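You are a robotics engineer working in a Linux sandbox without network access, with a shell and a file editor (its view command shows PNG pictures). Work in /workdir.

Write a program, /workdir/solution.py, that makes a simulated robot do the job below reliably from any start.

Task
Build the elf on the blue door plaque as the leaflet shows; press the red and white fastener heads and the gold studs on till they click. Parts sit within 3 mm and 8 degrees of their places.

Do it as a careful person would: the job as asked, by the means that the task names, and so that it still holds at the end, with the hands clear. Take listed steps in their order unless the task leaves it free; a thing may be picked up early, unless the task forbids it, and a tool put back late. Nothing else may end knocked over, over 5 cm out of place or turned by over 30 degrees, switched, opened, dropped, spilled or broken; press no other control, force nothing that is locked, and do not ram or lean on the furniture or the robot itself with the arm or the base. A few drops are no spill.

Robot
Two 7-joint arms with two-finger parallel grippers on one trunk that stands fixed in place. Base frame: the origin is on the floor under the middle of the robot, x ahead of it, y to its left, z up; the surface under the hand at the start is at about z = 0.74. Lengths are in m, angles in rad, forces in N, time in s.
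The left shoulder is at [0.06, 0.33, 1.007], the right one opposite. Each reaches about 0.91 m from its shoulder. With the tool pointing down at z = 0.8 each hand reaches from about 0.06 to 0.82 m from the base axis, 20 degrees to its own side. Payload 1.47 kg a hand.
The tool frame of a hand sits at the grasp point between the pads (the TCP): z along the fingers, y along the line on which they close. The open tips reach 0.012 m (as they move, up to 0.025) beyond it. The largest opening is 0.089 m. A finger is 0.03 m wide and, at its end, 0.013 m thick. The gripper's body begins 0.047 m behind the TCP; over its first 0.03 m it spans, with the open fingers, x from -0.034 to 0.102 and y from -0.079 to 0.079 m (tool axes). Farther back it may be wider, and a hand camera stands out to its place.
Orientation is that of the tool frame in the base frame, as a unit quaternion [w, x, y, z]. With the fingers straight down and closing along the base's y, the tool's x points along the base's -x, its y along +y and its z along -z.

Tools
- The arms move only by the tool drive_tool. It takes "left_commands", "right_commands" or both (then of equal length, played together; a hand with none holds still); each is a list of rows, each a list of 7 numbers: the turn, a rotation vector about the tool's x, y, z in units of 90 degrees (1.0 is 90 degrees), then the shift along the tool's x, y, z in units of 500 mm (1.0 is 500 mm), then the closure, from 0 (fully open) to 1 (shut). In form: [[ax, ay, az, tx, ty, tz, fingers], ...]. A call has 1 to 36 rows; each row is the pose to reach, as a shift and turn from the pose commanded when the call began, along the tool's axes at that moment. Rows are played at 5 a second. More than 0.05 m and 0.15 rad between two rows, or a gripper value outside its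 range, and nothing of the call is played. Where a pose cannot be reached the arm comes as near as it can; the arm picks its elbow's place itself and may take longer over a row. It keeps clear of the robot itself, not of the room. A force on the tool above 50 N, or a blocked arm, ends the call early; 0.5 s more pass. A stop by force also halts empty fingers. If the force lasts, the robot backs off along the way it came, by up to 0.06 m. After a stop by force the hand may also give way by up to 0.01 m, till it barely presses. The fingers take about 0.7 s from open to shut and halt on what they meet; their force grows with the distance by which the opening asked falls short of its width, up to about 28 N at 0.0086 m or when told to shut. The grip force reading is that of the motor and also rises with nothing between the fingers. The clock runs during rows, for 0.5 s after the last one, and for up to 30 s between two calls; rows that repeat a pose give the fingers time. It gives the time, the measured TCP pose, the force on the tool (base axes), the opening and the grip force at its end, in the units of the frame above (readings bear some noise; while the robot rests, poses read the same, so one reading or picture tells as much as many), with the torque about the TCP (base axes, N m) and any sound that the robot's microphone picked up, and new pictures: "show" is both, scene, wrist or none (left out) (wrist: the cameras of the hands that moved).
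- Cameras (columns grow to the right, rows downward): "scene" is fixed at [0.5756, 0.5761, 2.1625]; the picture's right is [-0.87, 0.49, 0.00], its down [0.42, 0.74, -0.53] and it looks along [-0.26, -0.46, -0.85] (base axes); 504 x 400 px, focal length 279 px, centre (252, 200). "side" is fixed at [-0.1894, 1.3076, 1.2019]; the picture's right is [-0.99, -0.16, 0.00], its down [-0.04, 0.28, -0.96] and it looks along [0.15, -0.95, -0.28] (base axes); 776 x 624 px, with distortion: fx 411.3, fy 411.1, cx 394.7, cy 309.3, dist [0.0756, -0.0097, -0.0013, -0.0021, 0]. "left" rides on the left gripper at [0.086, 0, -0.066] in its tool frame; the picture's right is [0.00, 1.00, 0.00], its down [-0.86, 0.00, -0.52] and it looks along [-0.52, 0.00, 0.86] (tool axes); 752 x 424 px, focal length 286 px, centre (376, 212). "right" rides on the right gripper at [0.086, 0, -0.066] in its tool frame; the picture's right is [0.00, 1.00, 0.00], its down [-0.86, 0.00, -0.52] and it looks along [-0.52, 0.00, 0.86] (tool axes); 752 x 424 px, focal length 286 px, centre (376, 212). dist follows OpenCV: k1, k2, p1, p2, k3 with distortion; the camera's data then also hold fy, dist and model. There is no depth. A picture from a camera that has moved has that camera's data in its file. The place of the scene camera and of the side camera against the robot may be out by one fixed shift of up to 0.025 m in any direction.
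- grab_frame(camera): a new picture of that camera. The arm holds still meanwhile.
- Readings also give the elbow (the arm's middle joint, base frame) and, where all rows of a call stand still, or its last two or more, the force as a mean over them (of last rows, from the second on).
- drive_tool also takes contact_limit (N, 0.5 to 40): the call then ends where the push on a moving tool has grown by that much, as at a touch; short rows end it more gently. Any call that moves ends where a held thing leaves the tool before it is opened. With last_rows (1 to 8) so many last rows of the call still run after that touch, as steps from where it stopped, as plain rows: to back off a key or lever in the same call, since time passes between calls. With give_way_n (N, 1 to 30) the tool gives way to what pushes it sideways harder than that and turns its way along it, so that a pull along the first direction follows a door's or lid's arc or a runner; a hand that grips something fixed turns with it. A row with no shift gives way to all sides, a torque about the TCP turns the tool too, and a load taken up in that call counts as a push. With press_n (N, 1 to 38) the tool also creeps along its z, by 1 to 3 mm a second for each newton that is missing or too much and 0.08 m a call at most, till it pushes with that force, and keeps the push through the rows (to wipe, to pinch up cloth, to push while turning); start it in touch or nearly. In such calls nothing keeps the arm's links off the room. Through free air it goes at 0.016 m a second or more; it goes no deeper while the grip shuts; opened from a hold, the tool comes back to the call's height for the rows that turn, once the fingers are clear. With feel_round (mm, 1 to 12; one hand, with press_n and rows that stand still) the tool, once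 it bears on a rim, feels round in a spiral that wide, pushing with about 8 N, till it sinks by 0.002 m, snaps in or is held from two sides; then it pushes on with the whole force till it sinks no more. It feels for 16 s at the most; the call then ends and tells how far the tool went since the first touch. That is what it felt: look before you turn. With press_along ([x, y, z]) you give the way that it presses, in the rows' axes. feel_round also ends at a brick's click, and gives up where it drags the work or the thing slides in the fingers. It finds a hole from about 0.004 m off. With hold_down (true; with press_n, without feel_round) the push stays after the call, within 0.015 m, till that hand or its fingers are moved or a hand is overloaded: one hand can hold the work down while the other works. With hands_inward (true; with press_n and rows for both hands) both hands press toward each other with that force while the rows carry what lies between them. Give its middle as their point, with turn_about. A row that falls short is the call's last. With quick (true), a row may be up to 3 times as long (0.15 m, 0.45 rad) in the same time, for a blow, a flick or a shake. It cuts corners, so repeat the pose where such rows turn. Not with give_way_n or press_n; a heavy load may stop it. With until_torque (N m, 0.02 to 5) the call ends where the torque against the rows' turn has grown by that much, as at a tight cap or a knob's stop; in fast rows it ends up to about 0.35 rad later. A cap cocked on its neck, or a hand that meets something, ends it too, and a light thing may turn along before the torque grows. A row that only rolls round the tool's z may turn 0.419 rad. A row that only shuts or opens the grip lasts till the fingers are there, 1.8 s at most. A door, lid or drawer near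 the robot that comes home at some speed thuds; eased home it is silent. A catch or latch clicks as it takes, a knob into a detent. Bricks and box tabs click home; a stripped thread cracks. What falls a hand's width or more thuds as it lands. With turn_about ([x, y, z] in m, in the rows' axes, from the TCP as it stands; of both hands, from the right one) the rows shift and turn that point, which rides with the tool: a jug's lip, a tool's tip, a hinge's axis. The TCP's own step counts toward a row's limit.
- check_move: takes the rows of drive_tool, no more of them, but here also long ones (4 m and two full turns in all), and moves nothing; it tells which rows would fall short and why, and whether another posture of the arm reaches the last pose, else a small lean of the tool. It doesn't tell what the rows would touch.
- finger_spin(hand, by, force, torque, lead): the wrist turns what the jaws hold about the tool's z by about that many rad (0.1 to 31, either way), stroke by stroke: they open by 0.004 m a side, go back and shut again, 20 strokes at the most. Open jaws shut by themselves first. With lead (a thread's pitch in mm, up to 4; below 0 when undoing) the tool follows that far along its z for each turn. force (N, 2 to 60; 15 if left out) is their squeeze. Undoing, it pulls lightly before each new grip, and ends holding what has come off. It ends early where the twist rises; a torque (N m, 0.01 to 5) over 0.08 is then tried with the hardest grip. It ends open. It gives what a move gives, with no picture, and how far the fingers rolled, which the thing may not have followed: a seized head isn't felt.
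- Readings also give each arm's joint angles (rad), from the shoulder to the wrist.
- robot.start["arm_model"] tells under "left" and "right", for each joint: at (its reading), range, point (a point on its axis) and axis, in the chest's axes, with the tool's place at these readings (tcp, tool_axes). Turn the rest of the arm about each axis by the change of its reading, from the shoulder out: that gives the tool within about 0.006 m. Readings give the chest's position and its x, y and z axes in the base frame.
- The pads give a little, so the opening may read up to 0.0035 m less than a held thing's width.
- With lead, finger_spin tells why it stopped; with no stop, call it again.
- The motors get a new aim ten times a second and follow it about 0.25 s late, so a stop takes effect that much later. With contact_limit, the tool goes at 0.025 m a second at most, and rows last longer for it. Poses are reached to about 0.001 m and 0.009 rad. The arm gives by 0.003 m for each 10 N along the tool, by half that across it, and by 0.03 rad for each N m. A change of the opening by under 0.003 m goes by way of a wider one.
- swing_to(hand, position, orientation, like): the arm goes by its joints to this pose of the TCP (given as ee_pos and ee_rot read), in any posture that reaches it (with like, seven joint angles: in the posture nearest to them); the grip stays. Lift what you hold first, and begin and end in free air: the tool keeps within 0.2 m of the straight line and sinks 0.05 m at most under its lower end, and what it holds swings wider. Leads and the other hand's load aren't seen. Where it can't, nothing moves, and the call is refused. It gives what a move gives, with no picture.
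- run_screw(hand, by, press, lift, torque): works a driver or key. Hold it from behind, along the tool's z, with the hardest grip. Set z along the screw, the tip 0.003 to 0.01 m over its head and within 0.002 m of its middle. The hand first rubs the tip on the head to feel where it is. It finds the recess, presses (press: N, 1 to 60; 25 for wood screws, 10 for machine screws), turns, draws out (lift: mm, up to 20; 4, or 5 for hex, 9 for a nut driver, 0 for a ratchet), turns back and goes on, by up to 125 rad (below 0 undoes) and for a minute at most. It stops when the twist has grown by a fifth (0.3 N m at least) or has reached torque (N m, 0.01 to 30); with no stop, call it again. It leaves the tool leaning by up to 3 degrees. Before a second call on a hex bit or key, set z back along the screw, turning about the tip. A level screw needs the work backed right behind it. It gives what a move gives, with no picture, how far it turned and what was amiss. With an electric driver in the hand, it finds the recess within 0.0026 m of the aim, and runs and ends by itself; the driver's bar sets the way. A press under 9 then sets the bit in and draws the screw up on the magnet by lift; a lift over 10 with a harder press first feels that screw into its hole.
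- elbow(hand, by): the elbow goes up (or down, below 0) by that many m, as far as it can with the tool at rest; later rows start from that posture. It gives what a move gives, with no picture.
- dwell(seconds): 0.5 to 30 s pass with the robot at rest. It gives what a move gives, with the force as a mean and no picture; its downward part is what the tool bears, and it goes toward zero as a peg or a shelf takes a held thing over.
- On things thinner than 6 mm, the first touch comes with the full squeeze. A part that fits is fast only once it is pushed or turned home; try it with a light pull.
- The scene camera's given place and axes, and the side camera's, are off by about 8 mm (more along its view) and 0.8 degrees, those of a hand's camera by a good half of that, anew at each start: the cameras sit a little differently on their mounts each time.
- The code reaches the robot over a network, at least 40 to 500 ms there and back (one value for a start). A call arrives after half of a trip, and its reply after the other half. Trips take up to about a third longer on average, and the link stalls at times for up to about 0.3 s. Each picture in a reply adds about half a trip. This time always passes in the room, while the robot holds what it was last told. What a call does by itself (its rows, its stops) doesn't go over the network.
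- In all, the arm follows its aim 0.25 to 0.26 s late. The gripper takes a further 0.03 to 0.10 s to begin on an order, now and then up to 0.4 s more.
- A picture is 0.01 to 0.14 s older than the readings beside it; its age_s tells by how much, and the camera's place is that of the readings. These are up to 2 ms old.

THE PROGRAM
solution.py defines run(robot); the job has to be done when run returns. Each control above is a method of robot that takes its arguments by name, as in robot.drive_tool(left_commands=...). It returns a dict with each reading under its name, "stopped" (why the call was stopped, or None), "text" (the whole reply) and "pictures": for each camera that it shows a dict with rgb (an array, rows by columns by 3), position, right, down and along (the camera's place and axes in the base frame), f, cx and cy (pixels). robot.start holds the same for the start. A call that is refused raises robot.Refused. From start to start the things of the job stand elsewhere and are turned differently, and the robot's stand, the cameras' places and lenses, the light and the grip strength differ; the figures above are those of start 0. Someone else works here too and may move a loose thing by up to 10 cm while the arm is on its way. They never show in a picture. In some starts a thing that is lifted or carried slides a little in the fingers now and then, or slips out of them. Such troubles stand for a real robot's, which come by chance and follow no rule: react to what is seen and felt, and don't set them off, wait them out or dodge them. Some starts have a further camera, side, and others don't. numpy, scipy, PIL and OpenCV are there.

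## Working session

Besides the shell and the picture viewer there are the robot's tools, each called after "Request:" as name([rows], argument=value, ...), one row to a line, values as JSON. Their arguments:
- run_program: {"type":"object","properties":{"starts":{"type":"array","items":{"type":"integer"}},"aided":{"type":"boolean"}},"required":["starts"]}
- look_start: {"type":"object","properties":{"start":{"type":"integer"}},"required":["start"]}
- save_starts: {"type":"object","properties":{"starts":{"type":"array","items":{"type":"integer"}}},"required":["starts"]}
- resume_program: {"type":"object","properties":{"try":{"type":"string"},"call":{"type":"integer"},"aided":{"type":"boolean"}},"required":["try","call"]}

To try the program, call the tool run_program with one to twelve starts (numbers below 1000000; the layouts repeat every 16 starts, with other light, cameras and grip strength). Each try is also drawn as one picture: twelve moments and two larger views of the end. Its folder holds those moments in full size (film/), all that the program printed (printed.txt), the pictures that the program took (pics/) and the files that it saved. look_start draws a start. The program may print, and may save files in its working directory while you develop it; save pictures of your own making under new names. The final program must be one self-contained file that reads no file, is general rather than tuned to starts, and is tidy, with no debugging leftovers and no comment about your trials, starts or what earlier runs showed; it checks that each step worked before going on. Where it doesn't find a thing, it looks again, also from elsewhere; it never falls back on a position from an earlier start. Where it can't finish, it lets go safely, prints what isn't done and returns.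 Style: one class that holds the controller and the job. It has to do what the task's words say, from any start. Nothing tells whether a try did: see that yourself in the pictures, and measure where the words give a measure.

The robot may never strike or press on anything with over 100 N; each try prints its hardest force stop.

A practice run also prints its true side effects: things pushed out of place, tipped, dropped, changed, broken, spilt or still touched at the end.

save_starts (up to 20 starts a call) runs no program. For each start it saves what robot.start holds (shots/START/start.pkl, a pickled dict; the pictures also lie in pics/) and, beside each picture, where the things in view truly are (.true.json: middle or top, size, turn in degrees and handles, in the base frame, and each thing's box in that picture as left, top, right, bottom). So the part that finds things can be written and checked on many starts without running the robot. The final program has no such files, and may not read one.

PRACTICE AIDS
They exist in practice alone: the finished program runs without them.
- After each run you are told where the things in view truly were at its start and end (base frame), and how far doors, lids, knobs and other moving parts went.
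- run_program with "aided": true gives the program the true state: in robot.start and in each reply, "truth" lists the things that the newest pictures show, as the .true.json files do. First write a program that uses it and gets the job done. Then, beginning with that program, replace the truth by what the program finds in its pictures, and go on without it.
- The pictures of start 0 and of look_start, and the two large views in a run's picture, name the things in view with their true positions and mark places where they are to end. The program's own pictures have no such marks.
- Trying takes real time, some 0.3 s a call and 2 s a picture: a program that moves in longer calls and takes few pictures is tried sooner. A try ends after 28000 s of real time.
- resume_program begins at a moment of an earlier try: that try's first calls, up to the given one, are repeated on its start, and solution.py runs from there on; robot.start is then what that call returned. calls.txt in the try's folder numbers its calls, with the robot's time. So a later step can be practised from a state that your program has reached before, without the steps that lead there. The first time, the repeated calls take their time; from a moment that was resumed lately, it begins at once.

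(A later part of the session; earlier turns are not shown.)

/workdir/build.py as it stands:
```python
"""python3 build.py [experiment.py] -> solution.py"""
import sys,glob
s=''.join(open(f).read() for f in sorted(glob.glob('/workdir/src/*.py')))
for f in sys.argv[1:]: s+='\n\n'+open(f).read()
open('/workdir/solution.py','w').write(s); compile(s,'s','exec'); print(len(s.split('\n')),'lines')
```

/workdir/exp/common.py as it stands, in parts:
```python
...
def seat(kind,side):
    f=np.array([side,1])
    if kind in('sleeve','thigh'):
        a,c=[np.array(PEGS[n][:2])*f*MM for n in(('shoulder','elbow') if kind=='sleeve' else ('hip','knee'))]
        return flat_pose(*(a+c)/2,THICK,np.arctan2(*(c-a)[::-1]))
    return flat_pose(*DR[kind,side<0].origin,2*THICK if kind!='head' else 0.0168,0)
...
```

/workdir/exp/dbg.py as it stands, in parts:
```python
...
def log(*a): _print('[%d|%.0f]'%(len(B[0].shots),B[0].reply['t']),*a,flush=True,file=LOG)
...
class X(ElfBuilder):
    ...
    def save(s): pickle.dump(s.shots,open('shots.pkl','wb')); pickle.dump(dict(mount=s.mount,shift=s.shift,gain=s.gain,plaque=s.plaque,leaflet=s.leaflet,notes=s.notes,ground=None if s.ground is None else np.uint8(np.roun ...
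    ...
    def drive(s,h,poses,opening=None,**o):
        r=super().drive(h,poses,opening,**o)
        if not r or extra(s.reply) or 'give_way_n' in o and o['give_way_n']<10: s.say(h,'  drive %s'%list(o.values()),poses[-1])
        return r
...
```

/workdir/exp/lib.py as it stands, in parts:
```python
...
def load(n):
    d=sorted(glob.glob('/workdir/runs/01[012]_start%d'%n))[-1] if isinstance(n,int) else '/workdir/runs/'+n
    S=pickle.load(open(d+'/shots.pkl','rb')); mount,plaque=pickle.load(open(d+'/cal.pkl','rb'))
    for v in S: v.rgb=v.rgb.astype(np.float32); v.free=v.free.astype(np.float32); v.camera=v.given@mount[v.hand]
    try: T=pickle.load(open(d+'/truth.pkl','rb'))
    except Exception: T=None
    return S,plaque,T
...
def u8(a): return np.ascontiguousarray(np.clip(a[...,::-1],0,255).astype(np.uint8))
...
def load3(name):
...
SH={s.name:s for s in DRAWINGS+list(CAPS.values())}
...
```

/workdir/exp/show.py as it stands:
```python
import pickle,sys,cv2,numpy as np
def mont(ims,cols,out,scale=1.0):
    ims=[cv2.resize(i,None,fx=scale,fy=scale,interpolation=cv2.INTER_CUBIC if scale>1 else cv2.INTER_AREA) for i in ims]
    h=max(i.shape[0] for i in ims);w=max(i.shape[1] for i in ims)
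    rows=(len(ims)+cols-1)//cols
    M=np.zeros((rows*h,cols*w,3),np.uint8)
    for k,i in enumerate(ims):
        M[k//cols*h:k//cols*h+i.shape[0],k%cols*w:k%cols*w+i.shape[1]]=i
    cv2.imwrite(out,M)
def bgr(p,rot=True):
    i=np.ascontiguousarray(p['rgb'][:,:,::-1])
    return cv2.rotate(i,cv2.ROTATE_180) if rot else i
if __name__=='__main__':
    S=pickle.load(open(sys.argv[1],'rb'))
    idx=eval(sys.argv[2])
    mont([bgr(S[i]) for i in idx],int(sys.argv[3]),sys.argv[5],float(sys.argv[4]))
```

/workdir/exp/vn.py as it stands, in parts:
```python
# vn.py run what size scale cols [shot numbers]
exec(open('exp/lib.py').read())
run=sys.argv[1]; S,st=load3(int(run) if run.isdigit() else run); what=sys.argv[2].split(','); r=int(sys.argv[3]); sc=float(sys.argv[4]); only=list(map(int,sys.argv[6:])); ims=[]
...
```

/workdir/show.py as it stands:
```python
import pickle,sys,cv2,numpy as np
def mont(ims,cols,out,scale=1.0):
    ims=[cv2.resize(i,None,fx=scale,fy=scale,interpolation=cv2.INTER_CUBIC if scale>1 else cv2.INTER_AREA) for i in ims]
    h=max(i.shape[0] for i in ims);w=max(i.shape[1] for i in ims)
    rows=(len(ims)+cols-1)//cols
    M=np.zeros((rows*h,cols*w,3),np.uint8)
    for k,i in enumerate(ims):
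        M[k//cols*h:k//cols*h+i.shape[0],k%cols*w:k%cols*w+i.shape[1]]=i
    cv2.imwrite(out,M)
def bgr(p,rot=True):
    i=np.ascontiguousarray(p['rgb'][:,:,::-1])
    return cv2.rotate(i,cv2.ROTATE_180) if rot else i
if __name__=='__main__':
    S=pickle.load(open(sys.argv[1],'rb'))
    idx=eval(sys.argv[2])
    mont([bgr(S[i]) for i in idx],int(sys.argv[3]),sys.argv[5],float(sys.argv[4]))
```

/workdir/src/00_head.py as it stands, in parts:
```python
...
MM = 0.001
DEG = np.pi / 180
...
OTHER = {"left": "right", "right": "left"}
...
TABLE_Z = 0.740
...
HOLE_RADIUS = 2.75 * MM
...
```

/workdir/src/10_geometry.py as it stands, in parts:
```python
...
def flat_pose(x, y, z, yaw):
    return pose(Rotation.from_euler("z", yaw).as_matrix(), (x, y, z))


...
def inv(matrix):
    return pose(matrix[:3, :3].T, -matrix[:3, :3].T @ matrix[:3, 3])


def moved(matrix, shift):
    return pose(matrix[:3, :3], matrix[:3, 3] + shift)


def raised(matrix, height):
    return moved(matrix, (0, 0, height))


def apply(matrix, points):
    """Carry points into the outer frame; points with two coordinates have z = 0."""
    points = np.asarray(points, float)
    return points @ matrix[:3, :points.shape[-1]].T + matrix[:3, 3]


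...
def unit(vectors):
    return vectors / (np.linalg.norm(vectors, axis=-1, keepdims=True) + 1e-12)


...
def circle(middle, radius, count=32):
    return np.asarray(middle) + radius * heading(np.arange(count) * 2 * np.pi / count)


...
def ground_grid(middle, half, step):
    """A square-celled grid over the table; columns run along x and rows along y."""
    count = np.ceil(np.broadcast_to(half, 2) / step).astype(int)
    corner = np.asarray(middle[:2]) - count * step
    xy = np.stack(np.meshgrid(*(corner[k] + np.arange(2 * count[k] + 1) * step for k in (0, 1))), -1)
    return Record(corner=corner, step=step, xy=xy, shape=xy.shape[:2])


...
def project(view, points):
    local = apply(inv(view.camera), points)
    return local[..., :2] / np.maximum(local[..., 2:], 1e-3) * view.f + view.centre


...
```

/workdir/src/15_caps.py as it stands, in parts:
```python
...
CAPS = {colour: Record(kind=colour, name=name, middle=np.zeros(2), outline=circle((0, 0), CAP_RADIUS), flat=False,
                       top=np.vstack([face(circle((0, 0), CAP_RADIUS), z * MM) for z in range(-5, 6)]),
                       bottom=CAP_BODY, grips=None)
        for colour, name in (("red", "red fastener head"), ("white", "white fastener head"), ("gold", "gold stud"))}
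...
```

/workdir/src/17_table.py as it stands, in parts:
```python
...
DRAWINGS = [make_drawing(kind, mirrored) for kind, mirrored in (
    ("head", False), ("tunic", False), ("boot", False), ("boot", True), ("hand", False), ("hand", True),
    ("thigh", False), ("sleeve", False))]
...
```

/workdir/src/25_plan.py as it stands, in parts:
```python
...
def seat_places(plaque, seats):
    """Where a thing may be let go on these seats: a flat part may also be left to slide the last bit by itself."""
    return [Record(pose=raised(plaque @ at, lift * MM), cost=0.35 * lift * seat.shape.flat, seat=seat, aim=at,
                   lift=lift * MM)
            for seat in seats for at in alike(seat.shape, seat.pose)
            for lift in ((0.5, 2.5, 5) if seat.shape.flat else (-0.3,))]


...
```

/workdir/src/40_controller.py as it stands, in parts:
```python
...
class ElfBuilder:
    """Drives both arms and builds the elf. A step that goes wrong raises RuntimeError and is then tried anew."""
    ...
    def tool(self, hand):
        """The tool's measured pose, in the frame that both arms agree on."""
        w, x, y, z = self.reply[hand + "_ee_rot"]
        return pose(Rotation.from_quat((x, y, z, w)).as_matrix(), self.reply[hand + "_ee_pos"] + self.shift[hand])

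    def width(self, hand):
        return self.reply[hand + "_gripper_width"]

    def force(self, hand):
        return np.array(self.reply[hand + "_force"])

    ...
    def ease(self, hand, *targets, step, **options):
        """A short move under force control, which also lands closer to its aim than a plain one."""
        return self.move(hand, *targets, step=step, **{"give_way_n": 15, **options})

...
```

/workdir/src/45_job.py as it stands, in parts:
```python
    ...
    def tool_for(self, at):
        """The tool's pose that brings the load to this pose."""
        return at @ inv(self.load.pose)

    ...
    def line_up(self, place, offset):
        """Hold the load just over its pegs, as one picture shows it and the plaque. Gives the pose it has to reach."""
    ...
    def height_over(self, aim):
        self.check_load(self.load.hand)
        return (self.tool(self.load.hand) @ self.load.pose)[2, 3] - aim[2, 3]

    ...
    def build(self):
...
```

```bash
cd /workdir && f(){ sed -n "/^\[$2\] PLAN/,/^\[$3/p" runs/015_start$1/log.txt | grep -v "plaque \[" | sed 's/ (.* hand): the force.*//' | cut -c1-140; echo; }; f 50 "56|402" "64|"; f 51 "33|205" "42|"; f 52 "29|172" "37|"; f 53 "53|[0-9]*" "57|"; f 48 "28|175" "31|"; f 53 "32|244" "35|";  f 48 "61|412" "64|"; f 50 "70|530" "75|"
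```

```text
[56|402] PLAN boot right 4.4 w 58.2 ov 4.4 [-169.9   29.2   -0.9] -> right boot [-20.7  30.    0. ] lift 0.5
[57|405]  last 0.91 [0.  0.1 0.1] [-0.  0. -0.]
[57|414]  held w 58.7 [ 0.6  0.  -0.4]
[58|420]  load 0.60 [ 1.2 -1.6  0.7] [-1.4 -1.1 -1.1]
[58|424]   drive [2, 6] err [ 0.4  0.6 10. ] w 58.7 stopped in row 5
[59|426]  load 0.66 [0.4 0.4 0.2] [-1.2 -1.5 -0.4]
[59|430]   drive [2, 6] err [ 0.1 -0.2 11.7] w 58.7 stopped in row 5
[60|432]  load 0.67 [-0.1 -0.3 -0. ] [0.4 0.  0.1]
[60|436]   drive [2, 6] err [ 0.1  0.2 11.7] w 58.7 stopped in row 4
[61|438]  load 0.65 [ 0.  -0.2  0. ] [ 0.2 -0.1 -0. ]
[61|442]   drive [2, 6] err [-0.8 -0.1 11.9] w 58.7 stopped in row 4
[62|444]  load 0.66 [0.1 0.1 0.1] [-0.4  0.3  0. ]
[62|448]   drive [2, 6] err [ 0.5 -0.6 12.4] w 58.7 stopped in row 4
[63|450]  load 0.66 [-0.7  0.2 -0.4] [1.  0.1 0. ]
[63|455]   drive [2, 6] err [0.2 0.7 0.3] w 58.7  
[65|470]  sits boot True 0.92 [-0.2 -0.  -0.4  0.4 -0.5  0.8]
[65|470]  sits boot (mirrored) True 0.94 [ 0.2  0.  -0.5  0.3  0.4 -0.1]
[65|470]  sits hand True 0.83 [-0.2  0.4 -0.9  0.3 -1.6  0.1]
[65|470]  sits hand (mirrored) True 0.85 [ 0.5  0.3 -0.8  0.6  0.8  0.2]
[67|489]  cap red 0.85 [ 533.  -437.5  745.5] 180 ['red', 'red']
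[67|489] PLAN red fastener head right 12.0 w 14.0 ov 5.0 [126. -10.   0.] -> rest [551.6 109.8 761.6] 105 [-180.   65.    0.] 
[68|506]  last 0.83 [-0.1 -0.3 -0. ] [-0.  -0.1 -0. ]
[68|515]  held w 12.7 [-0.3  0.   0.8]
[70|530]  cap red 0.46 [550.7 107.7 759.5] 0 ['red', 'red']
[70|530] PLAN red fastener head right 0.2 w 14.0 ov 5.5 [-46.1   0.    0. ] -> right hip [-135.7    0.     0. ] 
[71|537]  last 0.53 [ 0.8 -1.6  0. ] [ 0.3 -0.2  0. ]
[71|544] >>> Trouble: the fingers have no proper hold of the red fastener head.
[73|556] round [551.5 109.6 761.4] hea0.99 red0.90 whi0.86 gol0.83 whi0.76 whi0.72 red0.84 whi0.88 red0.87 gol0.82 red0.82
[75|577]  cap red 0.45 [550.9 106.5 760.9] 90 ['red', 'red']
[75|577] PLAN red fastener head left 6.8 w 14.0 ov 7.0 [-171.5  -10.     0. ] -> rest [716.6  94.8 763.6] 15 [90. 65.  0.] 
[76|597]  last 0.87 [-0.1  0.2 -0.1] [-0.   0.1 -0. ]
[76|602]   drive [15, 3] err [ 0.3 -0.1  0.9] w 20.9 stopped in row 7
[76|607]  held w 13.6 [-0.1  0.   0.9]
[78|623]  cap red 0.92 [717.8 100.6 759.5] 0 ['red', 'red']
[78|623] PLAN red fastener head left 0.5 w 14.0 ov 5.0 [-150.8   10.     0. ] -> left shoulder [89.3 10.  -0. ] 
[79|628]  last 0.87 [-0.3 -0.1 -0. ] [-0.1 -0.  -0. ]
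[79|637]  held w 14.1 [0.4 0.  0.2]
[80|641]  load 0.73 [-1.5 -1.5 -0.3] [-0. -0.  0.]
[80|646]   drive [1, 6] err [ 0.8 -0.2  2.7] w 14.1  ['heard: snap']
[80|669] SWING right [-1.4 -0.6  2.   2.2  0.3  0.7  1.4] [ 0.7  0.1 -0.1  2.1 -0.4  1.   1.9] [ 480.  -115.9  901. ]
[82|672]  cap gold 0.78 [ 455.8 -180.3  745.5] 0 ['gold', 'gold']
[82|672] PLAN gold stud right 0.9 w 14.0 ov 5.0 [-42.4  10.    0. ] -> right ankle [-45.7  10.   -0. ] 
[83|681]  last 0.90 [ 0.2  0.4 -0. ] [ 0.1  0.1 -0. ]
[83|691]  held w 14.4 [ 0.4  0.  -0.1]
[84|693]  load 0.49 [-0.7 -1.3 -0.1] [-0. -0.  0.]
[84|698]   drive [1, 6] err [ 0.9 -1.   2.4] w 14.4  ['heard: snap']
[86|712]  cap white 0.59 [ 608.1 -275.3  751.5] 0 ['white', 'white']
[86|712] PLAN white fastener head right 0.2 w 14.0 ov 5.5 [-70.8   0.    0. ] -> right elbow [179.3   0.    0. ] 
[87|716]  last 0.90 [ 0.1 -0.5  0. ] [ 0.1 -0.3  0. ]
[87|725]  held w 13.9 [-0.2  0.  -0.3]
[88|729]  load 0.56 [ 0.1  1.4 -0. ] [-0. -0. -0.]
[88|734]   drive [1, 6] err [-0.6 -0.4  2.9] w 13.9  ['heard: snap']
[90|746]  cap white 0.54 [ 577.4 -384.3  751.5] 0 ['white', 'white']
[90|746] PLAN white fastener head right 0.4 w 14.0 ov 5.5 [-56.7   0.    0. ] -> right knee [149.3   0.    0. ] 
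[91|754]  last 0.93 [-0.2 -0.4  0. ] [-0.1 -0.2  0. ]
[91|763]  held w 13.9 [-0.3  0.   0.7]
[92|769]  load 0.52 [1.2 1.5 0. ] [-0. -0. -0.]
[92|774]   drive [1, 6] err [-0.4 -0.1  2.7] w 13.9  ['heard: snap']
[93|789] SWING right [ 1.7  1.  -1.4  2.3  0.9  0.9  1. ] [ 0.4 -0.  -0.   2.3 -0.4  0.9  1.9] [ 492.1 -243.4  901.6]
[94|790]  cap white 0.59 [ 553.2 -266.3  751.5] 0 ['white', 'white']
[94|790] PLAN white fastener head right 0.5 w 14.0 ov 5.5 [-155.8    0.     0. ] -> left knee [-90.7   0.    0. ] 
[95|796]  last 0.75 [-0.8 -0.3 -0. ] [-0.7 -0.2  0. ]
[95|805]  held w 14.1 [-0.1  0.  -0.1]
[96|808]  load 0.53 [ 1.1 -0.5  0. ] [-0. -0. -0.]
[96|814]   drive [1, 6] err [0.4 0.7 2.9] w 14.1  ['heard: snap']
[98|829]  cap white 0.60 [ 500.8 -144.9  751.5] 0 ['white', 'white']
[98|829] PLAN white fastener head left 0.5 w 14.0 ov 5.5 [9.9 0.  0. ] -> left elbow [119.3   0.    0. ] 
[99|835]  last 0.88 [ 0.7 -0.2  0. ] [ 0.2 -0.2  0. ]
[99|844]  held w 14.0 [ 0.4  0.  -0.3]
[100|848]  load 0.35 [ 1.  -1.2 -0. ] [ 0. -0.  0.]
[100|853]   drive [1, 6] err [0.8 0.2 3.2] w 14.0 stopped in row 12
[102|866]  cap gold 0.81 [ 542.8 -364.4  751.5] 0 ['gold', 'gold']
[102|866] PLAN gold stud right 0.7 w 14.0 ov 5.5 [-74.5   0.    0. ] -> left ankle [-90.7   0.    0. ] 
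[103|874]  last 0.87 [ 0.4  0.2 -0. ] [ 0.1  0.1 -0. ]
[103|883]  held w 13.8 [-0.   0.  -0.1]
[104|886]  load 0.61 [-0.3 -0.4  0. ] [ 0. -0.  0.]
[104|892]   drive [1, 6] err [0.4 0.3 2.4] w 13.8  ['heard: snap']
[106|901]  cap red 0.81 [ 491.1 -397.9  751.5] 0 ['red', 'red']
[106|901] PLAN red fastener head right 0.8 w 14.0 ov 5.5 [126.8   0.    0. ] -> right hip [-135.7    0.     0. ] 
[107|907]  last 0.88 [-0.4 -0.3 -0. ] [-0.1 -0.1  0. ]
[107|916]  held w 14.0 [0.2 0.  0.4]
[108|920]  load 0.50 [-1.8  0.8 -0. ] [ 0.  0. -0.]
[108|926]   drive [1, 6] err [ 0.1 -0.3  2.9] w 14.0 stopped in row 13
[110|934]  cap red 0.80 [ 910.9 -317.3  745.5] 0 ['red', 'red']
[110|934] PLAN red fastener head right 2.8 w 14.0 ov 4.0 [156.7  60.    0. ] -> right shoulder [-90.7  60.    0. ] 
[111|937]  last 0.85 [ 0.2 -0.5 -0. ] [ 0.  -0.2  0. ]
[111|947]  held w 14.1 [-0.   0.   0.1]
[112|952]  load 0.73 [-0.4 -0.  -0.7] [-0.   0.1  0. ]
[112|957]   drive [1, 6] err [ 0.1 -0.4  2.5] w 14.1  ['heard: snap']
[114|966]  cap red 0.91 [ 786.3 -220.1  751.5] 0 ['red', 'red']
[114|966] PLAN red fastener head right 1.3 w 14.0 ov 4.0 [156.3  20.    0. ] -> left hip [-45.7  20.    0. ] 
[115|969]  last 0.93 [ 0.  -0.3 -0. ] [ 0.  -0.1 -0. ]
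[115|978]  held w 13.8 [-0.3  0.   0.3]
[116|984]  load 0.77 [-0.1 -1.3 -0. ] [ 0. -0. -0.]
[116|989]   drive [1, 6] err [1.1 0.  2.7] w 13.8 stopped in row 11
[116|1003] SWING right [-2.3  0.3  2.   2.1 -0.3  1.2  0.3] [-0.5 -0.1  0.1  2.1  0.   1.1 -0. ] [ 461.4 -500.9  980.1]
[118|1008] inspect head 0.95 [715.1 394.6 759.8] slope 0
[118|1008] PLAN head left 0.6 w 12.0 ov 9.0 [111.3  15.1  -0.4] -> head [99.3 15.   0. ] lift 0.5
[119|1013]  last 0.86 [0.1 0.1 0.1] [0.  0.  0.1]
[119|1022]  held w 12.3 [0.2 0.  0.7]
[120|1025]  load 0.73 [-0.5  0.  -0.2] [-0.1  0.1 -0.1]
[120|1029]   drive [2, 6] err [-0.3 -0.1 -0.2] w 12.3  
[122|1036]  sits head True 0.96 [-0.  -0.2 -0.7  0.2 -0.   0. ]
[122|1040] >>> The elf is built.
[122|1040] cpu 145

[33|205] PLAN sleeve left 4.2 w 60.6 ov 3.0 [172.6   8.1   8.9] -> right sleeve [160.7  15.    0. ] lift 2.5
[34|207]  last 0.92 [-0.   0.1  0. ] [-0.   0.  -0.2]
[34|217]  held w 60.8 [-0.   0.  -0.5]
[35|220]  load 0.62 [-0.9  1.2 -0.2] [-0.1  0.2 -2.3]
[35|224]   drive [2, 6] err [-0.8 -0.4 12.7] w 60.8 stopped in row 6
[36|226]  load 0.68 [ 1.6 -0.3  0.4] [-1.8 -0.5  0. ]
[36|229]   drive [2, 6] err [-0.4 -0.2 17. ] w 60.8 stopped in row 4
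[37|231]  load 0.67 [-0.9  0.2 -0.2] [ 1.9 -0.   0.1]
[37|235]   drive [2, 6] err [ 0.1 -0.  14.3] w 60.8 stopped in row 5
[38|237]  load 0.65 [-0.1  0.  -0. ] [ 0.1 -0.4 -0.5]
[38|241]   drive [2, 6] err [ 1.4 -0.6 12.6] w 60.8 stopped in row 6
[39|243]  load 0.64 [ 1.2 -0.4  0.3] [-2.1  1.   0.9]
[39|247]   drive [2, 6] err [-0.2 -0.4 16.8] w 60.8 stopped in row 5
[40|249]  load 0.66 [-1.5  0.1 -0.4] [1.6 0.9 0.9]
[40|254]   drive [2, 6] err [-0.3 -0.7  0.2] w 60.8  
[40|268] SWING right [ 2.7 -0.5 -2.   2.  -0.7  0.8  0.5] [ 0.6  0.2 -0.   2.  -0.   0.7  0.1] [543.2 -40.3 901.3]

[29|172] PLAN sleeve right 2.2 w 60.6 ov 4.4 [85.8 10.3  5.5] -> right sleeve [162.3  30.    0. ] lift 0.5
[30|177]  last 0.99 [ 0.5 -0.3 -0.1] [ 0.1 -0.  -0.1]
[30|186]  held w 60.5 [-0.   0.   0.2]
[31|189]  load 0.00 [0. 0. 0.] [0. 0. 0.]
[31|192]   drive [2, 6] err [-0.3  0.2 15.5] w 60.5 stopped in row 5
[32|194]  load 0.00 [0. 0. 0.] [0. 0. 0.]
[32|198]   drive [2, 6] err [-0.2  0.1 16.9] w 60.5 stopped in row 5
[33|200]  load 0.00 [0. 0. 0.] [0. 0. 0.]
[33|204]   drive [2, 6] err [ 0.5 -0.1 17.4] w 60.5 stopped in row 5
[34|206]  load 0.00 [0. 0. 0.] [0. 0. 0.]
[34|210]   drive [2, 6] err [ 0.4 -0.8 15.4] w 60.5 stopped in row 6
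[35|212]  load 0.00 [0. 0. 0.] [0. 0. 0.]
[35|217]   drive [2, 6] err [-0.2  0.5  1.1] w 60.5  
[37|229] inspect thigh 1.00 [497.9 394.8 753.8] slope 15

[53|404] PLAN boot right 2.0 w 35.6 ov 4.4 [140.8  37.2  12.8] -> right boot [-180.   45.    0.] lift 0.5
[54|408]  last 0.89 [-0.2  0.1 -0. ] [-0.   0.1  0. ]
[54|419]  held w 34.8 [-0.4  0.   0. ]
[55|422]  load 0.58 [0.7 0.6 0.8] [3.2 0.2 2.6]
[55|427]   drive [2, 6] err [-0.3  5.   4.4] w 17.6 stopped in row 8
[55|427] >>> Trouble: the boot slipped out of the fingers.
[57|440] PLAQUE MOVED [ 5.2 -1.   0.   0.   0.   1.5]

[28|175] PLAN sleeve right 2.6 w 27.8 ov 4.4 [173.  -19.8   0. ] -> left sleeve [119.7 -20.    0. ] lift 0.5
[29|179]  last 0.97 [ 0.3 -0.2  0.2] [ 0.  -0.   0.1]
[29|186]   drive [] err [0.  1.3 1.4] w 0.0 stopped in row 2 (right hand): the held thing left the tool; the commanded pose is now the measu
[29|188] >>> Trouble: the fingers have no proper hold of the sleeve.
[31|193] round [ 416.6 -375.2  751.5] boo1.00 han0.99 hea0.99 sle0.96 han0.96 tun0.93 boo0.86 red0.93 red0.92 gol0.90 red0.86 whi0.65 whi0.6

[32|244] PLAN sleeve right 4.6 w 26.7 ov 3.0 [-114.    31.    -5.4] -> left sleeve [-70.3  30.    0. ] lift 0.5
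[33|255]  last 0.86 [-0.  -0.2  0.1] [0.  0.2 0.2]
[33|263] >>> Trouble: the fingers have no proper hold of the sleeve.
[35|270] round [ 555.1 -253.9  751.3] hea0.99 boo0.96 boo0.95 red0.93 gol0.88 gol0.88 red0.86 red0.86 whi0.81 whi0.65 whi0.63 whi0.62 whi0.6

[61|412] PLAN hand right 3.6 w 27.6 ov 4.4 [-53.4  15.3  -0.3] -> right hand [-139.9   15.     0. ] lift 0.5
[62|423]  last 0.94 [0.1 0.2 0.1] [ 0.1  0.1 -0.1]
[62|431]   drive [10] err [ -0.9   0.8 -10.4] w 0.0 stopped in row 2
[62|433] >>> Trouble: the hand doesn't come up.
[64|439] round [ 388.6 -238.8  748.4] hea0.99 whi0.62 whi0.55 gol0.90 gol0.79 whi0.77 red0.92 whi0.55 han0.94 red0.94 red0.94 whi0.89 whi0.8

[70|530] PLAN red fastener head right 0.2 w 14.0 ov 5.5 [-46.1   0.    0. ] -> right hip [-135.7    0.     0. ] 
[71|537]  last 0.53 [ 0.8 -1.6  0. ] [ 0.3 -0.2  0. ]
[71|544] >>> Trouble: the fingers have no proper hold of the red fastener head.
[73|556] round [551.5 109.6 761.4] hea0.99 red0.90 whi0.86 gol0.83 whi0.76 whi0.72 red0.84 whi0.88 red0.87 gol0.82 red0.82
[75|577]  cap red 0.45 [550.9 106.5 760.9] 90 ['red', 'red']
```

```bash
cd /workdir && cat exp/vn.py; cat > exp/vl.py <<'EOF'
# vl.py size scale cols run:shot ... : load fits with holes, and pegs
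exec(open('exp/lib.py').read())
size,sc,c=int(sys.argv[1]),int(sys.argv[2]),int(sys.argv[3]); ims=[]
for a in sys.argv[4:]:
    r,i=a.split(':'); i=int(i); S,st=load3(int(r) if r.isdigit() else r); v=S[i-1]
    n=[n for n in st.notes if n['n']==i and n['what']=='load'][0]; sh=SH[n['name']]
    im=cv2.resize(u8(v.rgb),None,fx=sc,fy=sc,interpolation=cv2.INTER_CUBIC)
    for T,col in ((n['pose'],(0,255,255)),(n['fit'],(255,0,0))):
        for P in [sh.outline]+[circle(h,HOLE_RADIUS) for h in getattr(sh,'holes',[])]:
            cv2.polylines(im,[np.int32(((project(v,apply(T,P))+.5)*sc-.5)*16)],True,col,1,cv2.LINE_AA,4)
    m=np.int32(np.clip(project(v,n['fit'][:3,3]),(size,size*2//3),(752-size,424-size*2//3)))*sc
    im=im[m[1]-size*2//3*sc:m[1]+size*2//3*sc,m[0]-size*sc:m[0]+size*sc].copy(); cv2.putText(im,a,(3,14),0,.5,(255,255,0)); ims.append(im)
ims+=[0*ims[0]]*(-len(ims)%c)
cv2.imwrite('v/a.png',np.vstack([np.hstack(ims[i:i+c]) for i in range(0,len(ims),c)]))
EOF
./py exp/vl.py 120 2 3 63:22 63:23 63:26 50:58 50:63 52:31 51:35 51:40 53:55
```

```text
# vn.py run what size scale cols [shot numbers]
exec(open('exp/lib.py').read())
run=sys.argv[1]; S,st=load3(int(run) if run.isdigit() else run); what=sys.argv[2].split(','); r=int(sys.argv[3]); sc=float(sys.argv[4]); only=list(map(int,sys.argv[6:])); ims=[]
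for k in st.notes:
    if k['what'] not in what or (only and k['n'] not in only): continue
    sh=SH[k['name']]
    if not only and sh.flat!=(r>45): continue
    for i in ([k['n']-2,k['n']-1] if k['what'] in('cap','sits') else [k['n']-1]):
        v=S[i]; P=k['pose']; u=np.int32(project(v,apply(P,sh.middle))+.5); big=cv2.copyMakeBorder(u8(v.rgb**.7*5.3),200,200,200,200,0)
        im=cv2.resize(big[u[1]-r+200:u[1]+r+200,u[0]-r+200:u[0]+r+200],None,fx=sc,fy=sc,interpolation=cv2.INTER_CUBIC)
        for Q,col in((P,(255,0,0)),(k.get('fit'),(0,255,255))):
            if Q is None: continue
            H=project(v,apply(Q,sh.points[::2])) if sh.flat else cv2.convexHull(np.float32(project(v,apply(Q,CAP_BODY))))[:,0]
            for q in (H-u+r+.5)*sc-.5: cv2.circle(im,tuple(np.int32(q+.5)),1 if not sh.flat else 0,col,-1)
        cv2.putText(im,'%d %s'%(k['n'],k['what']),(1,12),0,.45,(0,255,0)); ims.append(im)
mont(ims,int(sys.argv[5]),'v/a.png'); print(len(ims))
```

View /workdir/v/a.png

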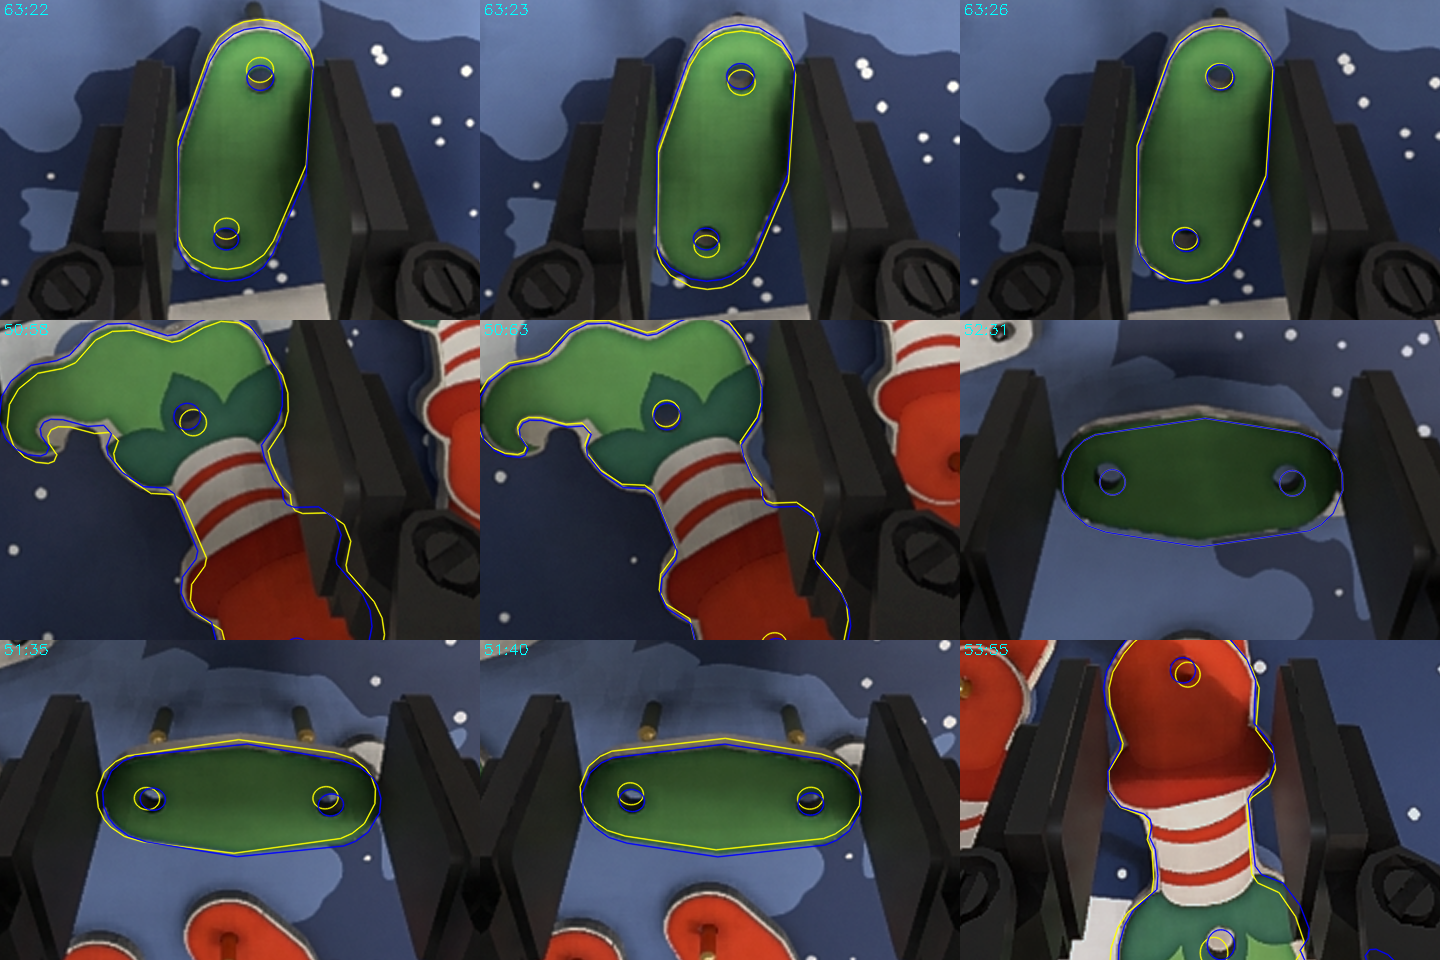

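```bash
cd /workdir && grep -h "drive \[2, 6\].*stopped" runs/015_start51/log.txt | head -1; grep -rho "the force on the tool changed by as much[^\"]*" runs/00*/printed.txt | sort | uniq -c | sort -rn | head -2 | cut -c1-400; sed -n '/^def edge_offsets/,/^def match_print/p' src/10_geometry.py; sed -n '/^def fit_print/,/^def [a-z_]*(/p' src/10_geometry.py | head -5; grep -h "drive \[2, 6\]" runs/015*/log.txt | grep -v stopped | sed 's/.*err //; s/ w .*//' | tr '\n' ' '
```

```text
[30|190]   drive [2, 6] err [ 0.  -0.1 14.6] w 34.0 stopped in row 6 (left hand): the force on the tool changed by as much as was asked; the commanded pose now lies on the row's line, as far along as the tool got 
      6 the force on the tool changed by as much as was asked; the commanded pose now lies on the row's line, as far along as the tool got [
      6 the force on the tool changed by as much as was asked; the commanded pose now lies on the row's line, as far along as the tool got
def edge_offsets(view, drawing, part, reach):
    """Look along each edge's normal for the expected change of colour."""
    spots = project(view, apply(part, drawing.points))
    tangents = project(view, apply(part, drawing.points + drawing.normals[:, ::-1] * (-MM, MM))) - spots
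    outward = project(view, apply(part, drawing.points + drawing.normals * MM)) - spots
    normals = unit(tangents[:, ::-1] * (-1, 1))
    normals *= np.sign((normals * outward).sum(1))[:, None]
    steps = np.arange(-reach - 1.5, reach + 1.6, 0.5)
    line = spots[:, None] + normals[:, None] * steps[:, None]
    profile = (sample(view.rgb, line) * drawing.axes[:, None]).sum(-1)
    slope = profile[:, 4:] - profile[:, :-4]
    steps = steps[2:-2]
    peak = np.argmax(slope[:, 1:-1] * (1 - 0.4 * (steps[1:-1] / reach) ** 2), 1) + 1
    before, top, after = (slope[np.arange(len(peak)), peak + k] for k in (-1, 0, 1))
    offset = steps[peak] + 0.5 * np.clip((after - before) / (2 * np.maximum(2 * top - before - after, 1e-6)), -1, 1)
    visible = sample(view.free, spots) > 0.9
    found = visible & (top > 0.2) & (top >= before - 0.02) & (top >= after - 0.02)
    return Record(targets=spots + normals * offset[:, None], normals=normals, offset=offset, visible=visible,
                  found=found)


def fit_print(views, drawing, guess, spread=(0.02, 0.02, 0.008, 0.2, 0.2, 0.5), reaches=(6, 6, 4, 3, 2, 1.5, 1.5)):
    """Refine a part's pose on the colour edges. spread is how far the guess may be out, in the part's frame."""
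    centre = pose(None, (*drawing.middle, 0))
    trust = np.r_[1 / np.array(spread), 1 / 0.15]
    state = np.zeros(7)

    def at(values):
        return guess @ centre @ nudge(values) @ inv(centre)

    def residuals(values, seen):
        points = apply(at(values), drawing.points)
        return np.concatenate([(((project(view, points) - edge.targets) * edge.normals).sum(1)
                                + values[6] * drawing.rim)[edge.found] for view, edge in zip(views, seen)])

    for reach in reaches:
        seen = [edge_offsets(view, drawing, at(state), reach) for view in views]
        error = residuals(state, seen)
        if len(error) < 25:
            return Record(shape=drawing, pose=guess, score=0.0, visible=0.0, doubt=np.full(6, np.inf))
        slopes = np.stack([(residuals(state + 1e-5 * axis, seen) - error) / 1e-5 for axis in np.eye(7)], 1)
        change = np.zeros(7)
        for _ in range(4):
            # Neighbouring edge points err alike, so each counts for less than its own scatter would suggest.
            weight = 1 / (1 + ((error + slopes @ change) / (0.22 * reach)) ** 2) ** 2 / (0.45 * reach) ** 2
            normal = slopes.T @ (slopes * weight[:, None]) + np.diag(trust ** 2)
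            change = -np.linalg.solve(normal, slopes.T @ (error * weight) + trust ** 2 * state)
        state += change
    seen = [edge_offsets(view, drawing, at(state), 2) for view in views]
    visible = sum(edge.visible.sum() for edge in seen)
    hits = sum((edge.found & (abs(edge.offset) < 0.9)).sum() for edge in seen)
    return Record(shape=drawing, pose=at(state), score=hits / max(visible, 1),
                  visible=visible / len(views) / len(drawing.points), doubt=np.sqrt(np.diag(np.linalg.inv(normal)))[:6])
def fit_print(views, drawing, guess, spread=(0.02, 0.02, 0.008, 0.2, 0.2, 0.5), reaches=(6, 6, 4, 3, 2, 1.5, 1.5)):
    """Refine a part's pose on the colour edges. spread is how far the guess may be out, in the part's frame."""
    centre = pose(None, (*drawing.middle, 0))
    trust = np.r_[1 / np.array(spread), 1 / 0.15]
    state = np.zeros(7)
[-0.3 -0.1  0.4] [0.1 0.1 0.2] [ 0.5 -0.2  0.2] [ 0.8 -0.3  0.6] [ 0.6 -0.2  0.1] [-0.2 -0.1 -0.4] [ 0.  -0.2 -0. ] [ 0.5 -0.1  0.9] [ 0.4  0.3 -0.2] [ 0.1  0.2 -0.3] [0.7 0.3 0.4] [-0.1 -0.2  0.2] [ 1.2 -0.2  0.2] [ 0.2 -0.2 -0.1] [-0.1 -0.  -0. ] [-0.1 -0.3  0.1] [0.4 0.2 0.8] [0.2 0.7 0.3] [-0.3 -0.1 -0.2] [ 0.5 -0.1  0.6] [ 0.4 -0.1  0.6] [-0.3 -0.7  0.2] [ 0.4 -0.1 -0.2] [-0.2  0.1  0.3] [0.1 0.1 0.2] [ 0.3 -0.3  0.9] [ 0.3  0.3 -0.4] [ 0.1 -0.1  0.3] [ 0.1 -0.1  0.2] [-0.2  0.5  1.1] [ 0.1 -0.2  0.2] [0.5 0.5 0.6] [0.5 0.3 0.2] [ 0.4 -0.4  0.6] [-0.3  0.1  0.3] [ 0.1 -0.2  0.3] [ 0.4 -0.1  0.4] [ 0.1 -0.2  0.6] [-0.2 -0.   1.3] [0.4 0.5 0.5] [ 0.1 -0.2  0.5] [ 0.7 -0.2  0.3] [ 0.5 -0.3  0.7] [-0.   0.1 -0.5] [ 0.2 -0.2  0.4] [0.5 0.2 1.3] [ 0.4  0.4 -0.2] [-0.2 -0.3 -0.3] [ 0.2 -0.1  1.4] [ 0.2 -0.2  1.3] [0.  0.3 0. ] [-0. -0.  1.] [ 0.2 -0.6  1.8] [0.5 0.6 0.6] [0.3 0.1 1. ] [-1.   0.6  1.1] [-0.3  0.1  0.4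] [-0.9  0.2 -0.2] 
```

```bash
cd /workdir && cat > exp/resume.py <<'EOF'
def restore(robot,run):
    """A builder in the state of a logged run, at the time of robot.start"""
    d='/workdir/runs/'+run; st=Record(**pickle.load(open(d+'/state.pkl','rb'))); S=pickle.load(open(d+'/shots.pkl','rb'))
    b=X(robot); b.mount,b.shift,b.gain,b.plaque,b.leaflet=st.mount,st.shift,st.gain,st.plaque,st.leaflet
    b.ground=np.float32(st.ground)*MM+np.float32(TABLE_Z); half=(np.array(b.ground.shape[::-1])-1)/2*MM; b.grid=ground_grid(st.corner+half,half-1e-7,MM)
    SH={s.name:s for s in DRAWINGS+list(CAPS.values())}
    n=sum(v.t<=robot.start['t']+.01 for v in S); last=[k for k in st.notes if k['n']==n and k['what']=='load']
    b.loose=[Record(shape=SH[t.name],pose=t.pose,score=t.score) for k in st.notes if k['what']=='survey' for t in k['loose']]
    b.last_place=b.plaque[:3,3]
    if last:
        v=S[n-1]; h=v.hand; b.opening[h]=0; b.load=Record(hand=h,shape=SH[last[0]['name']],pose=inv(v.tool)@last[0]['fit'],width=b.width(h),source=None); b.parked={OTHER[h]}
    return b
def nearest_place(b):
    at=b.tool(b.load.hand)@b.load.pose
    return min(seat_places(b.plaque,[s for s in chain(*b.steps) if s.shape is b.load.shape]),key=lambda p:np.linalg.norm((p.pose-at)[:2,3])*10+np.linalg.norm((p.pose-at)[:3,:3])*.1+p.lift)
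EOF
cat > exp/e_ins.py <<'EOF'
def run(robot):
    t=robot.start['t']; b=restore(robot,{220:'015_start51',142:'015_start63',420:'015_start50'}[int(round(t))]); h=b.load.hand; P=nearest_place(b); log(P.seat.name)
    def A(aim): b.ease(h,b.tool_for(raised(aim,P.seat.slide-6*MM)),step=2*MM,contact_limit=6,give_way_n=2)
    def A2(aim):
        A(aim)
        for _ in range(2):
            if b.height_over(aim)>P.seat.slide-5*MM: b.ease(h,raised(b.tool(h),-4*MM),step=1*MM,contact_limit=6,give_way_n=1)
    def Bs(aim): b.ease(h,b.tool_for(raised(aim,P.seat.slide-6*MM)),step=.6*MM,contact_limit=6,give_way_n=1)
    def C(aim): T=b.tool(h); b.drive(h,[T]*10,press_n=3,give_way_n=1,press_along=(-T[2,:3]).tolist())
    for ox,oy,yaw in ((0,0,0),(1.3,0,0),(-1.3,0,0),(0,1.3,0),(0,-1.3,0),(0,0,3),(0,0,-3),(1.9,0,0),(0,-1.9,0)):
        out=[]
        for f in (A,A2,Bs,C):
            Q=Record(**vars(P)); Q.aim=P.aim@flat_pose(0,0,0,yaw*DEG)
            aim=b.line_up(Q,np.array((ox,oy))*MM); f0=b.force(h); t0=b.reply['t']
            try: f(aim)
            except robot.Refused as e: out.append(str(e)[:90]); continue
            d=(b.tool(h)@b.load.pose-aim)[:2,3]@unit(b.tool(h)[:2,:2].T).T
            out.append('%s %.1f (%.1f %.1f) F%.0f %.0fs'%(f.__name__,(P.seat.slide-b.height_over(aim))*1e3,*(d*1e3),np.linalg.norm(b.force(h)-f0),b.reply['t']-t0))
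            b.ease(h,b.tool_for(moved(raised(aim,P.seat.slide+4*MM),np.r_[(b.tool(h)@b.load.pose-aim)[:2,3],0])),step=3*MM,give_way_n=2,rest=0)
        _print(ox,oy,yaw,' | '.join(out))
    b.save()
EOF
python3 build.py exp/dbg.py exp/resume.py exp/e_ins.py; for a in "51 21[89]\|220" "63 14[12]" "50 4\(19\|20\)"; do set -- $a; grep " \($2\)\.[0-9] s grab" runs/015_start$1/calls.txt; done
```

```text
2082 lines
119 219.8 s grab_frame
62 142.2 s grab_frame
231 420.0 s grab_frame
```

Request:
resume_program(try="015_start51", call=119, aided=true)

```text
start 51: the program crashed; ended at 217 s after 0 calls; force stops 0; side effects: none; picture: runs/016_start51/film.png
truly, at the start (base frame, m): door plaque middle [0.609, -0.074, 0.756], turned -89.0 degrees; elf hand middle [0.421, -0.419, 0.746], turned 134.0 degrees; elf boot middle [0.726, -0.517, 0.749], turned 10.0 degrees; elf hand middle [0.693, 0.326, 0.754], turned -140.0 degrees; elf boot middle [0.537, 0.139, 0.753], turned 93.0 degrees; elf sleeve middle [0.581, -0.362, 0.749], turned 119.0 degrees; elf sleeve middle [0.78, 0.195, 0.754], turned 82.0 degrees; elf thigh middle [0.484, 0.256, 0.747], turned -25.0 degrees; elf thigh middle [0.611, 0.427, 0.743], turned -116.0 degrees; elf tunic middle [0.747, -0.342, 0.758], turned 29.0 degrees; elf head middle [0.828, 0.306, 0.757], turned -7.0 degrees; fastener head middle [0.409, -0.341, 0.745], turned 135.0 degrees; fastener head middle [0.462, -0.316, 0.751], turned 40.0 degrees; fastener head middle [0.586, -0.225, 0.748], turned 154.0 degrees; fastener head middle [0.631, -0.56, 0.745], turned 158.0 degrees; fastener head middle [0.825, -0.411, 0.745], turned -166.0 degrees
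truly, at the end (base frame, m): door plaque middle [0.609, -0.074, 0.756], turned -89.0 degrees; elf hand middle [0.421, -0.419, 0.746], turned 134.0 degrees; elf boot middle [0.726, -0.517, 0.749], turned 10.0 degrees; elf hand middle [0.693, 0.326, 0.754], turned -140.0 degrees; elf boot middle [0.537, 0.139, 0.753], turned 93.0 degrees; elf sleeve middle [0.628, -0.025, 0.757], turned -70.0 degrees; elf sleeve middle [0.78, 0.195, 0.754], turned 82.0 degrees; elf thigh middle [0.543, -0.106, 0.77], turned 17.0 degrees; elf thigh middle [0.541, -0.047, 0.757], turned 164.0 degrees; elf tunic middle [0.747, -0.342, 0.758], turned 29.0 degrees; elf head middle [0.828, 0.306, 0.757], turned -7.0 degrees; fastener head middle [0.409, -0.341, 0.745], turned 135.0 degrees; fastener head middle [0.462, -0.316, 0.751], turned 40.0 degrees; fastener head middle [0.586, -0.225, 0.748], turned 154.0 degrees; fastener head middle [0.585, -0.491, 0.751], turned -129.0 degrees; fastener head middle [0.6, -0.275, 0.751], turned 16.0 degrees
Traceback (most recent call last):
  File "solution.py", line 2062, in run
    t=robot.start['t']; b=restore(robot,{220:'015_start51',142:'015_start63',420:'015_start50'}[int(round(t))]); h=b.load.hand; P=nearest_place(b); log(P.seat.name)
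                                        ~~~~~~~~~~~~~~~~~~~~~~~~~~~~~~~~~~~~~~~~~~~~~~~~~~~~~~~^^^^^^^^^^^^^^^
KeyError: 217
```

```bash
cd /workdir && cat > exp/e_ins.py <<'EOF'
class Y(X):
    def drive(s,*a,**k): return ElfBuilder.drive(s,*a,**k)
    def put_on(b,P):
        h=b.load.hand; robot=b.robot
        def A(aim): b.ease(h,b.tool_for(raised(aim,P.seat.slide-7.5*MM)),step=2*MM,contact_limit=6,give_way_n=2)
        def A2(aim):
            A(aim)
            for _ in range(2):
                left=b.height_over(aim)-(P.seat.slide-7.5*MM)
                if left>1.5*MM: b.ease(h,raised(b.tool(h),-left),step=1*MM,contact_limit=6,give_way_n=1)
        def Bs(aim): b.ease(h,b.tool_for(raised(aim,P.seat.slide-7.5*MM)),step=.6*MM,contact_limit=6,give_way_n=1)
        def C(aim): T=b.tool(h); b.drive(h,[T]*8,press_n=3,give_way_n=1,press_along=(-T[2,:3]).tolist())
        for ox,oy,yaw in ((0,0,0),(1.3,0,0),(-1.3,0,0),(0,1.3,0),(0,-1.3,0),(0,0,2.5),(1.4,1.4,0)):
            out=[]
            for f in (A,A2,Bs,C):
                Q=Record(**vars(P)); Q.aim=P.aim@flat_pose(0,0,0,yaw*DEG*(1 if b.load.shape.symmetric else .6))
                aim=b.line_up(Q,np.array((ox,oy))*MM); f0=b.force(h); t0=b.reply['t']
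                try: f(aim)
                except robot.Refused as e: out.append(str(e)[:90]); continue
                d=(b.tool(h)@b.load.pose-aim)[:2,3]@unit(b.tool(h)[:2,:2].T).T
                out.append('%s %4.1f (%4.1f %4.1f) F%.0f'%(f.__name__,(P.seat.slide-b.height_over(aim))*1e3,*(d*1e3),np.linalg.norm(b.force(h)-f0)))
                b.ease(h,raised(b.tool(h),P.seat.slide+4*MM-b.height_over(aim)),step=3*MM,give_way_n=2,rest=0)
            log('INS',ox,oy,yaw,' | '.join(out))
        super().put_on(P)
def run(robot):
    b=Y(robot); b.steps=b.steps[:3]
    try: b.build()
    finally: b.save()
EOF
python3 build.py exp/dbg.py exp/e_ins.py
```

```text
2072 lines
```

Request:
run_program(starts=[67], aided=true)

```text
start 67: the program ran to its end; ended at 4902 s after 2732 calls; force stops 0; side effects: none; picture: runs/017_start67/film.png
truly, at the start (base frame, m): door plaque middle [0.609, -0.074, 0.756], turned -89.0 degrees; elf hand middle [0.421, -0.419, 0.746], turned 134.0 degrees; elf boot middle [0.726, -0.517, 0.749], turned 10.0 degrees; elf hand middle [0.693, 0.327, 0.754], turned -140.0 degrees; elf boot middle [0.537, 0.139, 0.753], turned 93.0 degrees; elf sleeve middle [0.581, -0.362, 0.749], turned 119.0 degrees; elf sleeve middle [0.78, 0.195, 0.754], turned 82.0 degrees; elf thigh middle [0.484, 0.256, 0.747], turned -25.0 degrees; elf thigh middle [0.611, 0.427, 0.743], turned -116.0 degrees; elf tunic middle [0.748, -0.341, 0.758], turned 29.0 degrees; elf head middle [0.828, 0.306, 0.757], turned -7.0 degrees; fastener head middle [0.409, -0.341, 0.745], turned 135.0 degrees; fastener head middle [0.462, -0.316, 0.751], turned 40.0 degrees; fastener head middle [0.586, -0.225, 0.748], turned 154.0 degrees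; fastener head middle [0.631, -0.56, 0.745], turned 158.0 degrees; fastener head middle [0.826, -0.411, 0.745], turned -166.0 degrees
truly, at the end (base frame, m): door plaque middle [0.59, -0.062, 0.756], turned -89.0 degrees; elf hand middle [0.634, -0.169, 0.757], turned -147.0 degrees; elf boot middle [0.474, -0.112, 0.768], turned -90.0 degrees; elf hand middle [0.543, 0.039, 0.757], turned 84.0 degrees; elf boot middle [0.472, -0.019, 0.762], turned -89.0 degrees; elf sleeve middle [0.609, -0.013, 0.757], turned -69.0 degrees; elf sleeve middle [0.611, -0.112, 0.757], turned 72.0 degrees; elf thigh middle [0.524, -0.091, 0.757], turned 17.0 degrees; elf thigh middle [0.523, -0.036, 0.757], turned 165.0 degrees; elf tunic middle [0.579, -0.062, 0.767], turned -89.0 degrees; elf head middle [0.828, 0.306, 0.757], turned -7.0 degrees; fastener head middle [0.409, -0.341, 0.745], turned 135.0 degrees; fastener head middle [0.462, -0.316, 0.751], turned 40.0 degrees; fastener head middle [0.586, -0.225, 0.748], turned 153.0 degrees; fastener head middle [0.585, -0.491, 0.751], turned -129.0 degrees; fastener head middle [0.6, -0.275, 0.751], turned 16.0 degrees
Trouble: the sleeve slipped out of the fingers.
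Trouble: the sleeve slipped out of the fingers.
Trouble: the tunic slipped out of the fingers.
Trouble: the boot slipped out of the fingers.
Trouble: the hand (mirrored) slipped out of the fingers.
Trouble: the hand slipped out of the fingers.
Trouble: no hand is to be seen.
Trouble: no hand is to be seen.
Trouble: no hand is to be seen.
Trouble: no hand is to be seen.
Trouble: no hand is to be seen.
Trouble: no hand is to be seen.
Trouble: no hand is to be seen.
Trouble: no hand is to be seen.
Trouble: no hand is to be seen.
Trouble: no hand is to be seen.
Trouble: no hand is to be seen.
Trouble: no hand is to be seen.
Trouble: no hand is to be seen.
Trouble: no hand is to be seen.
Trouble: no hand is to be seen.
Not done: right hand, left hand.
```

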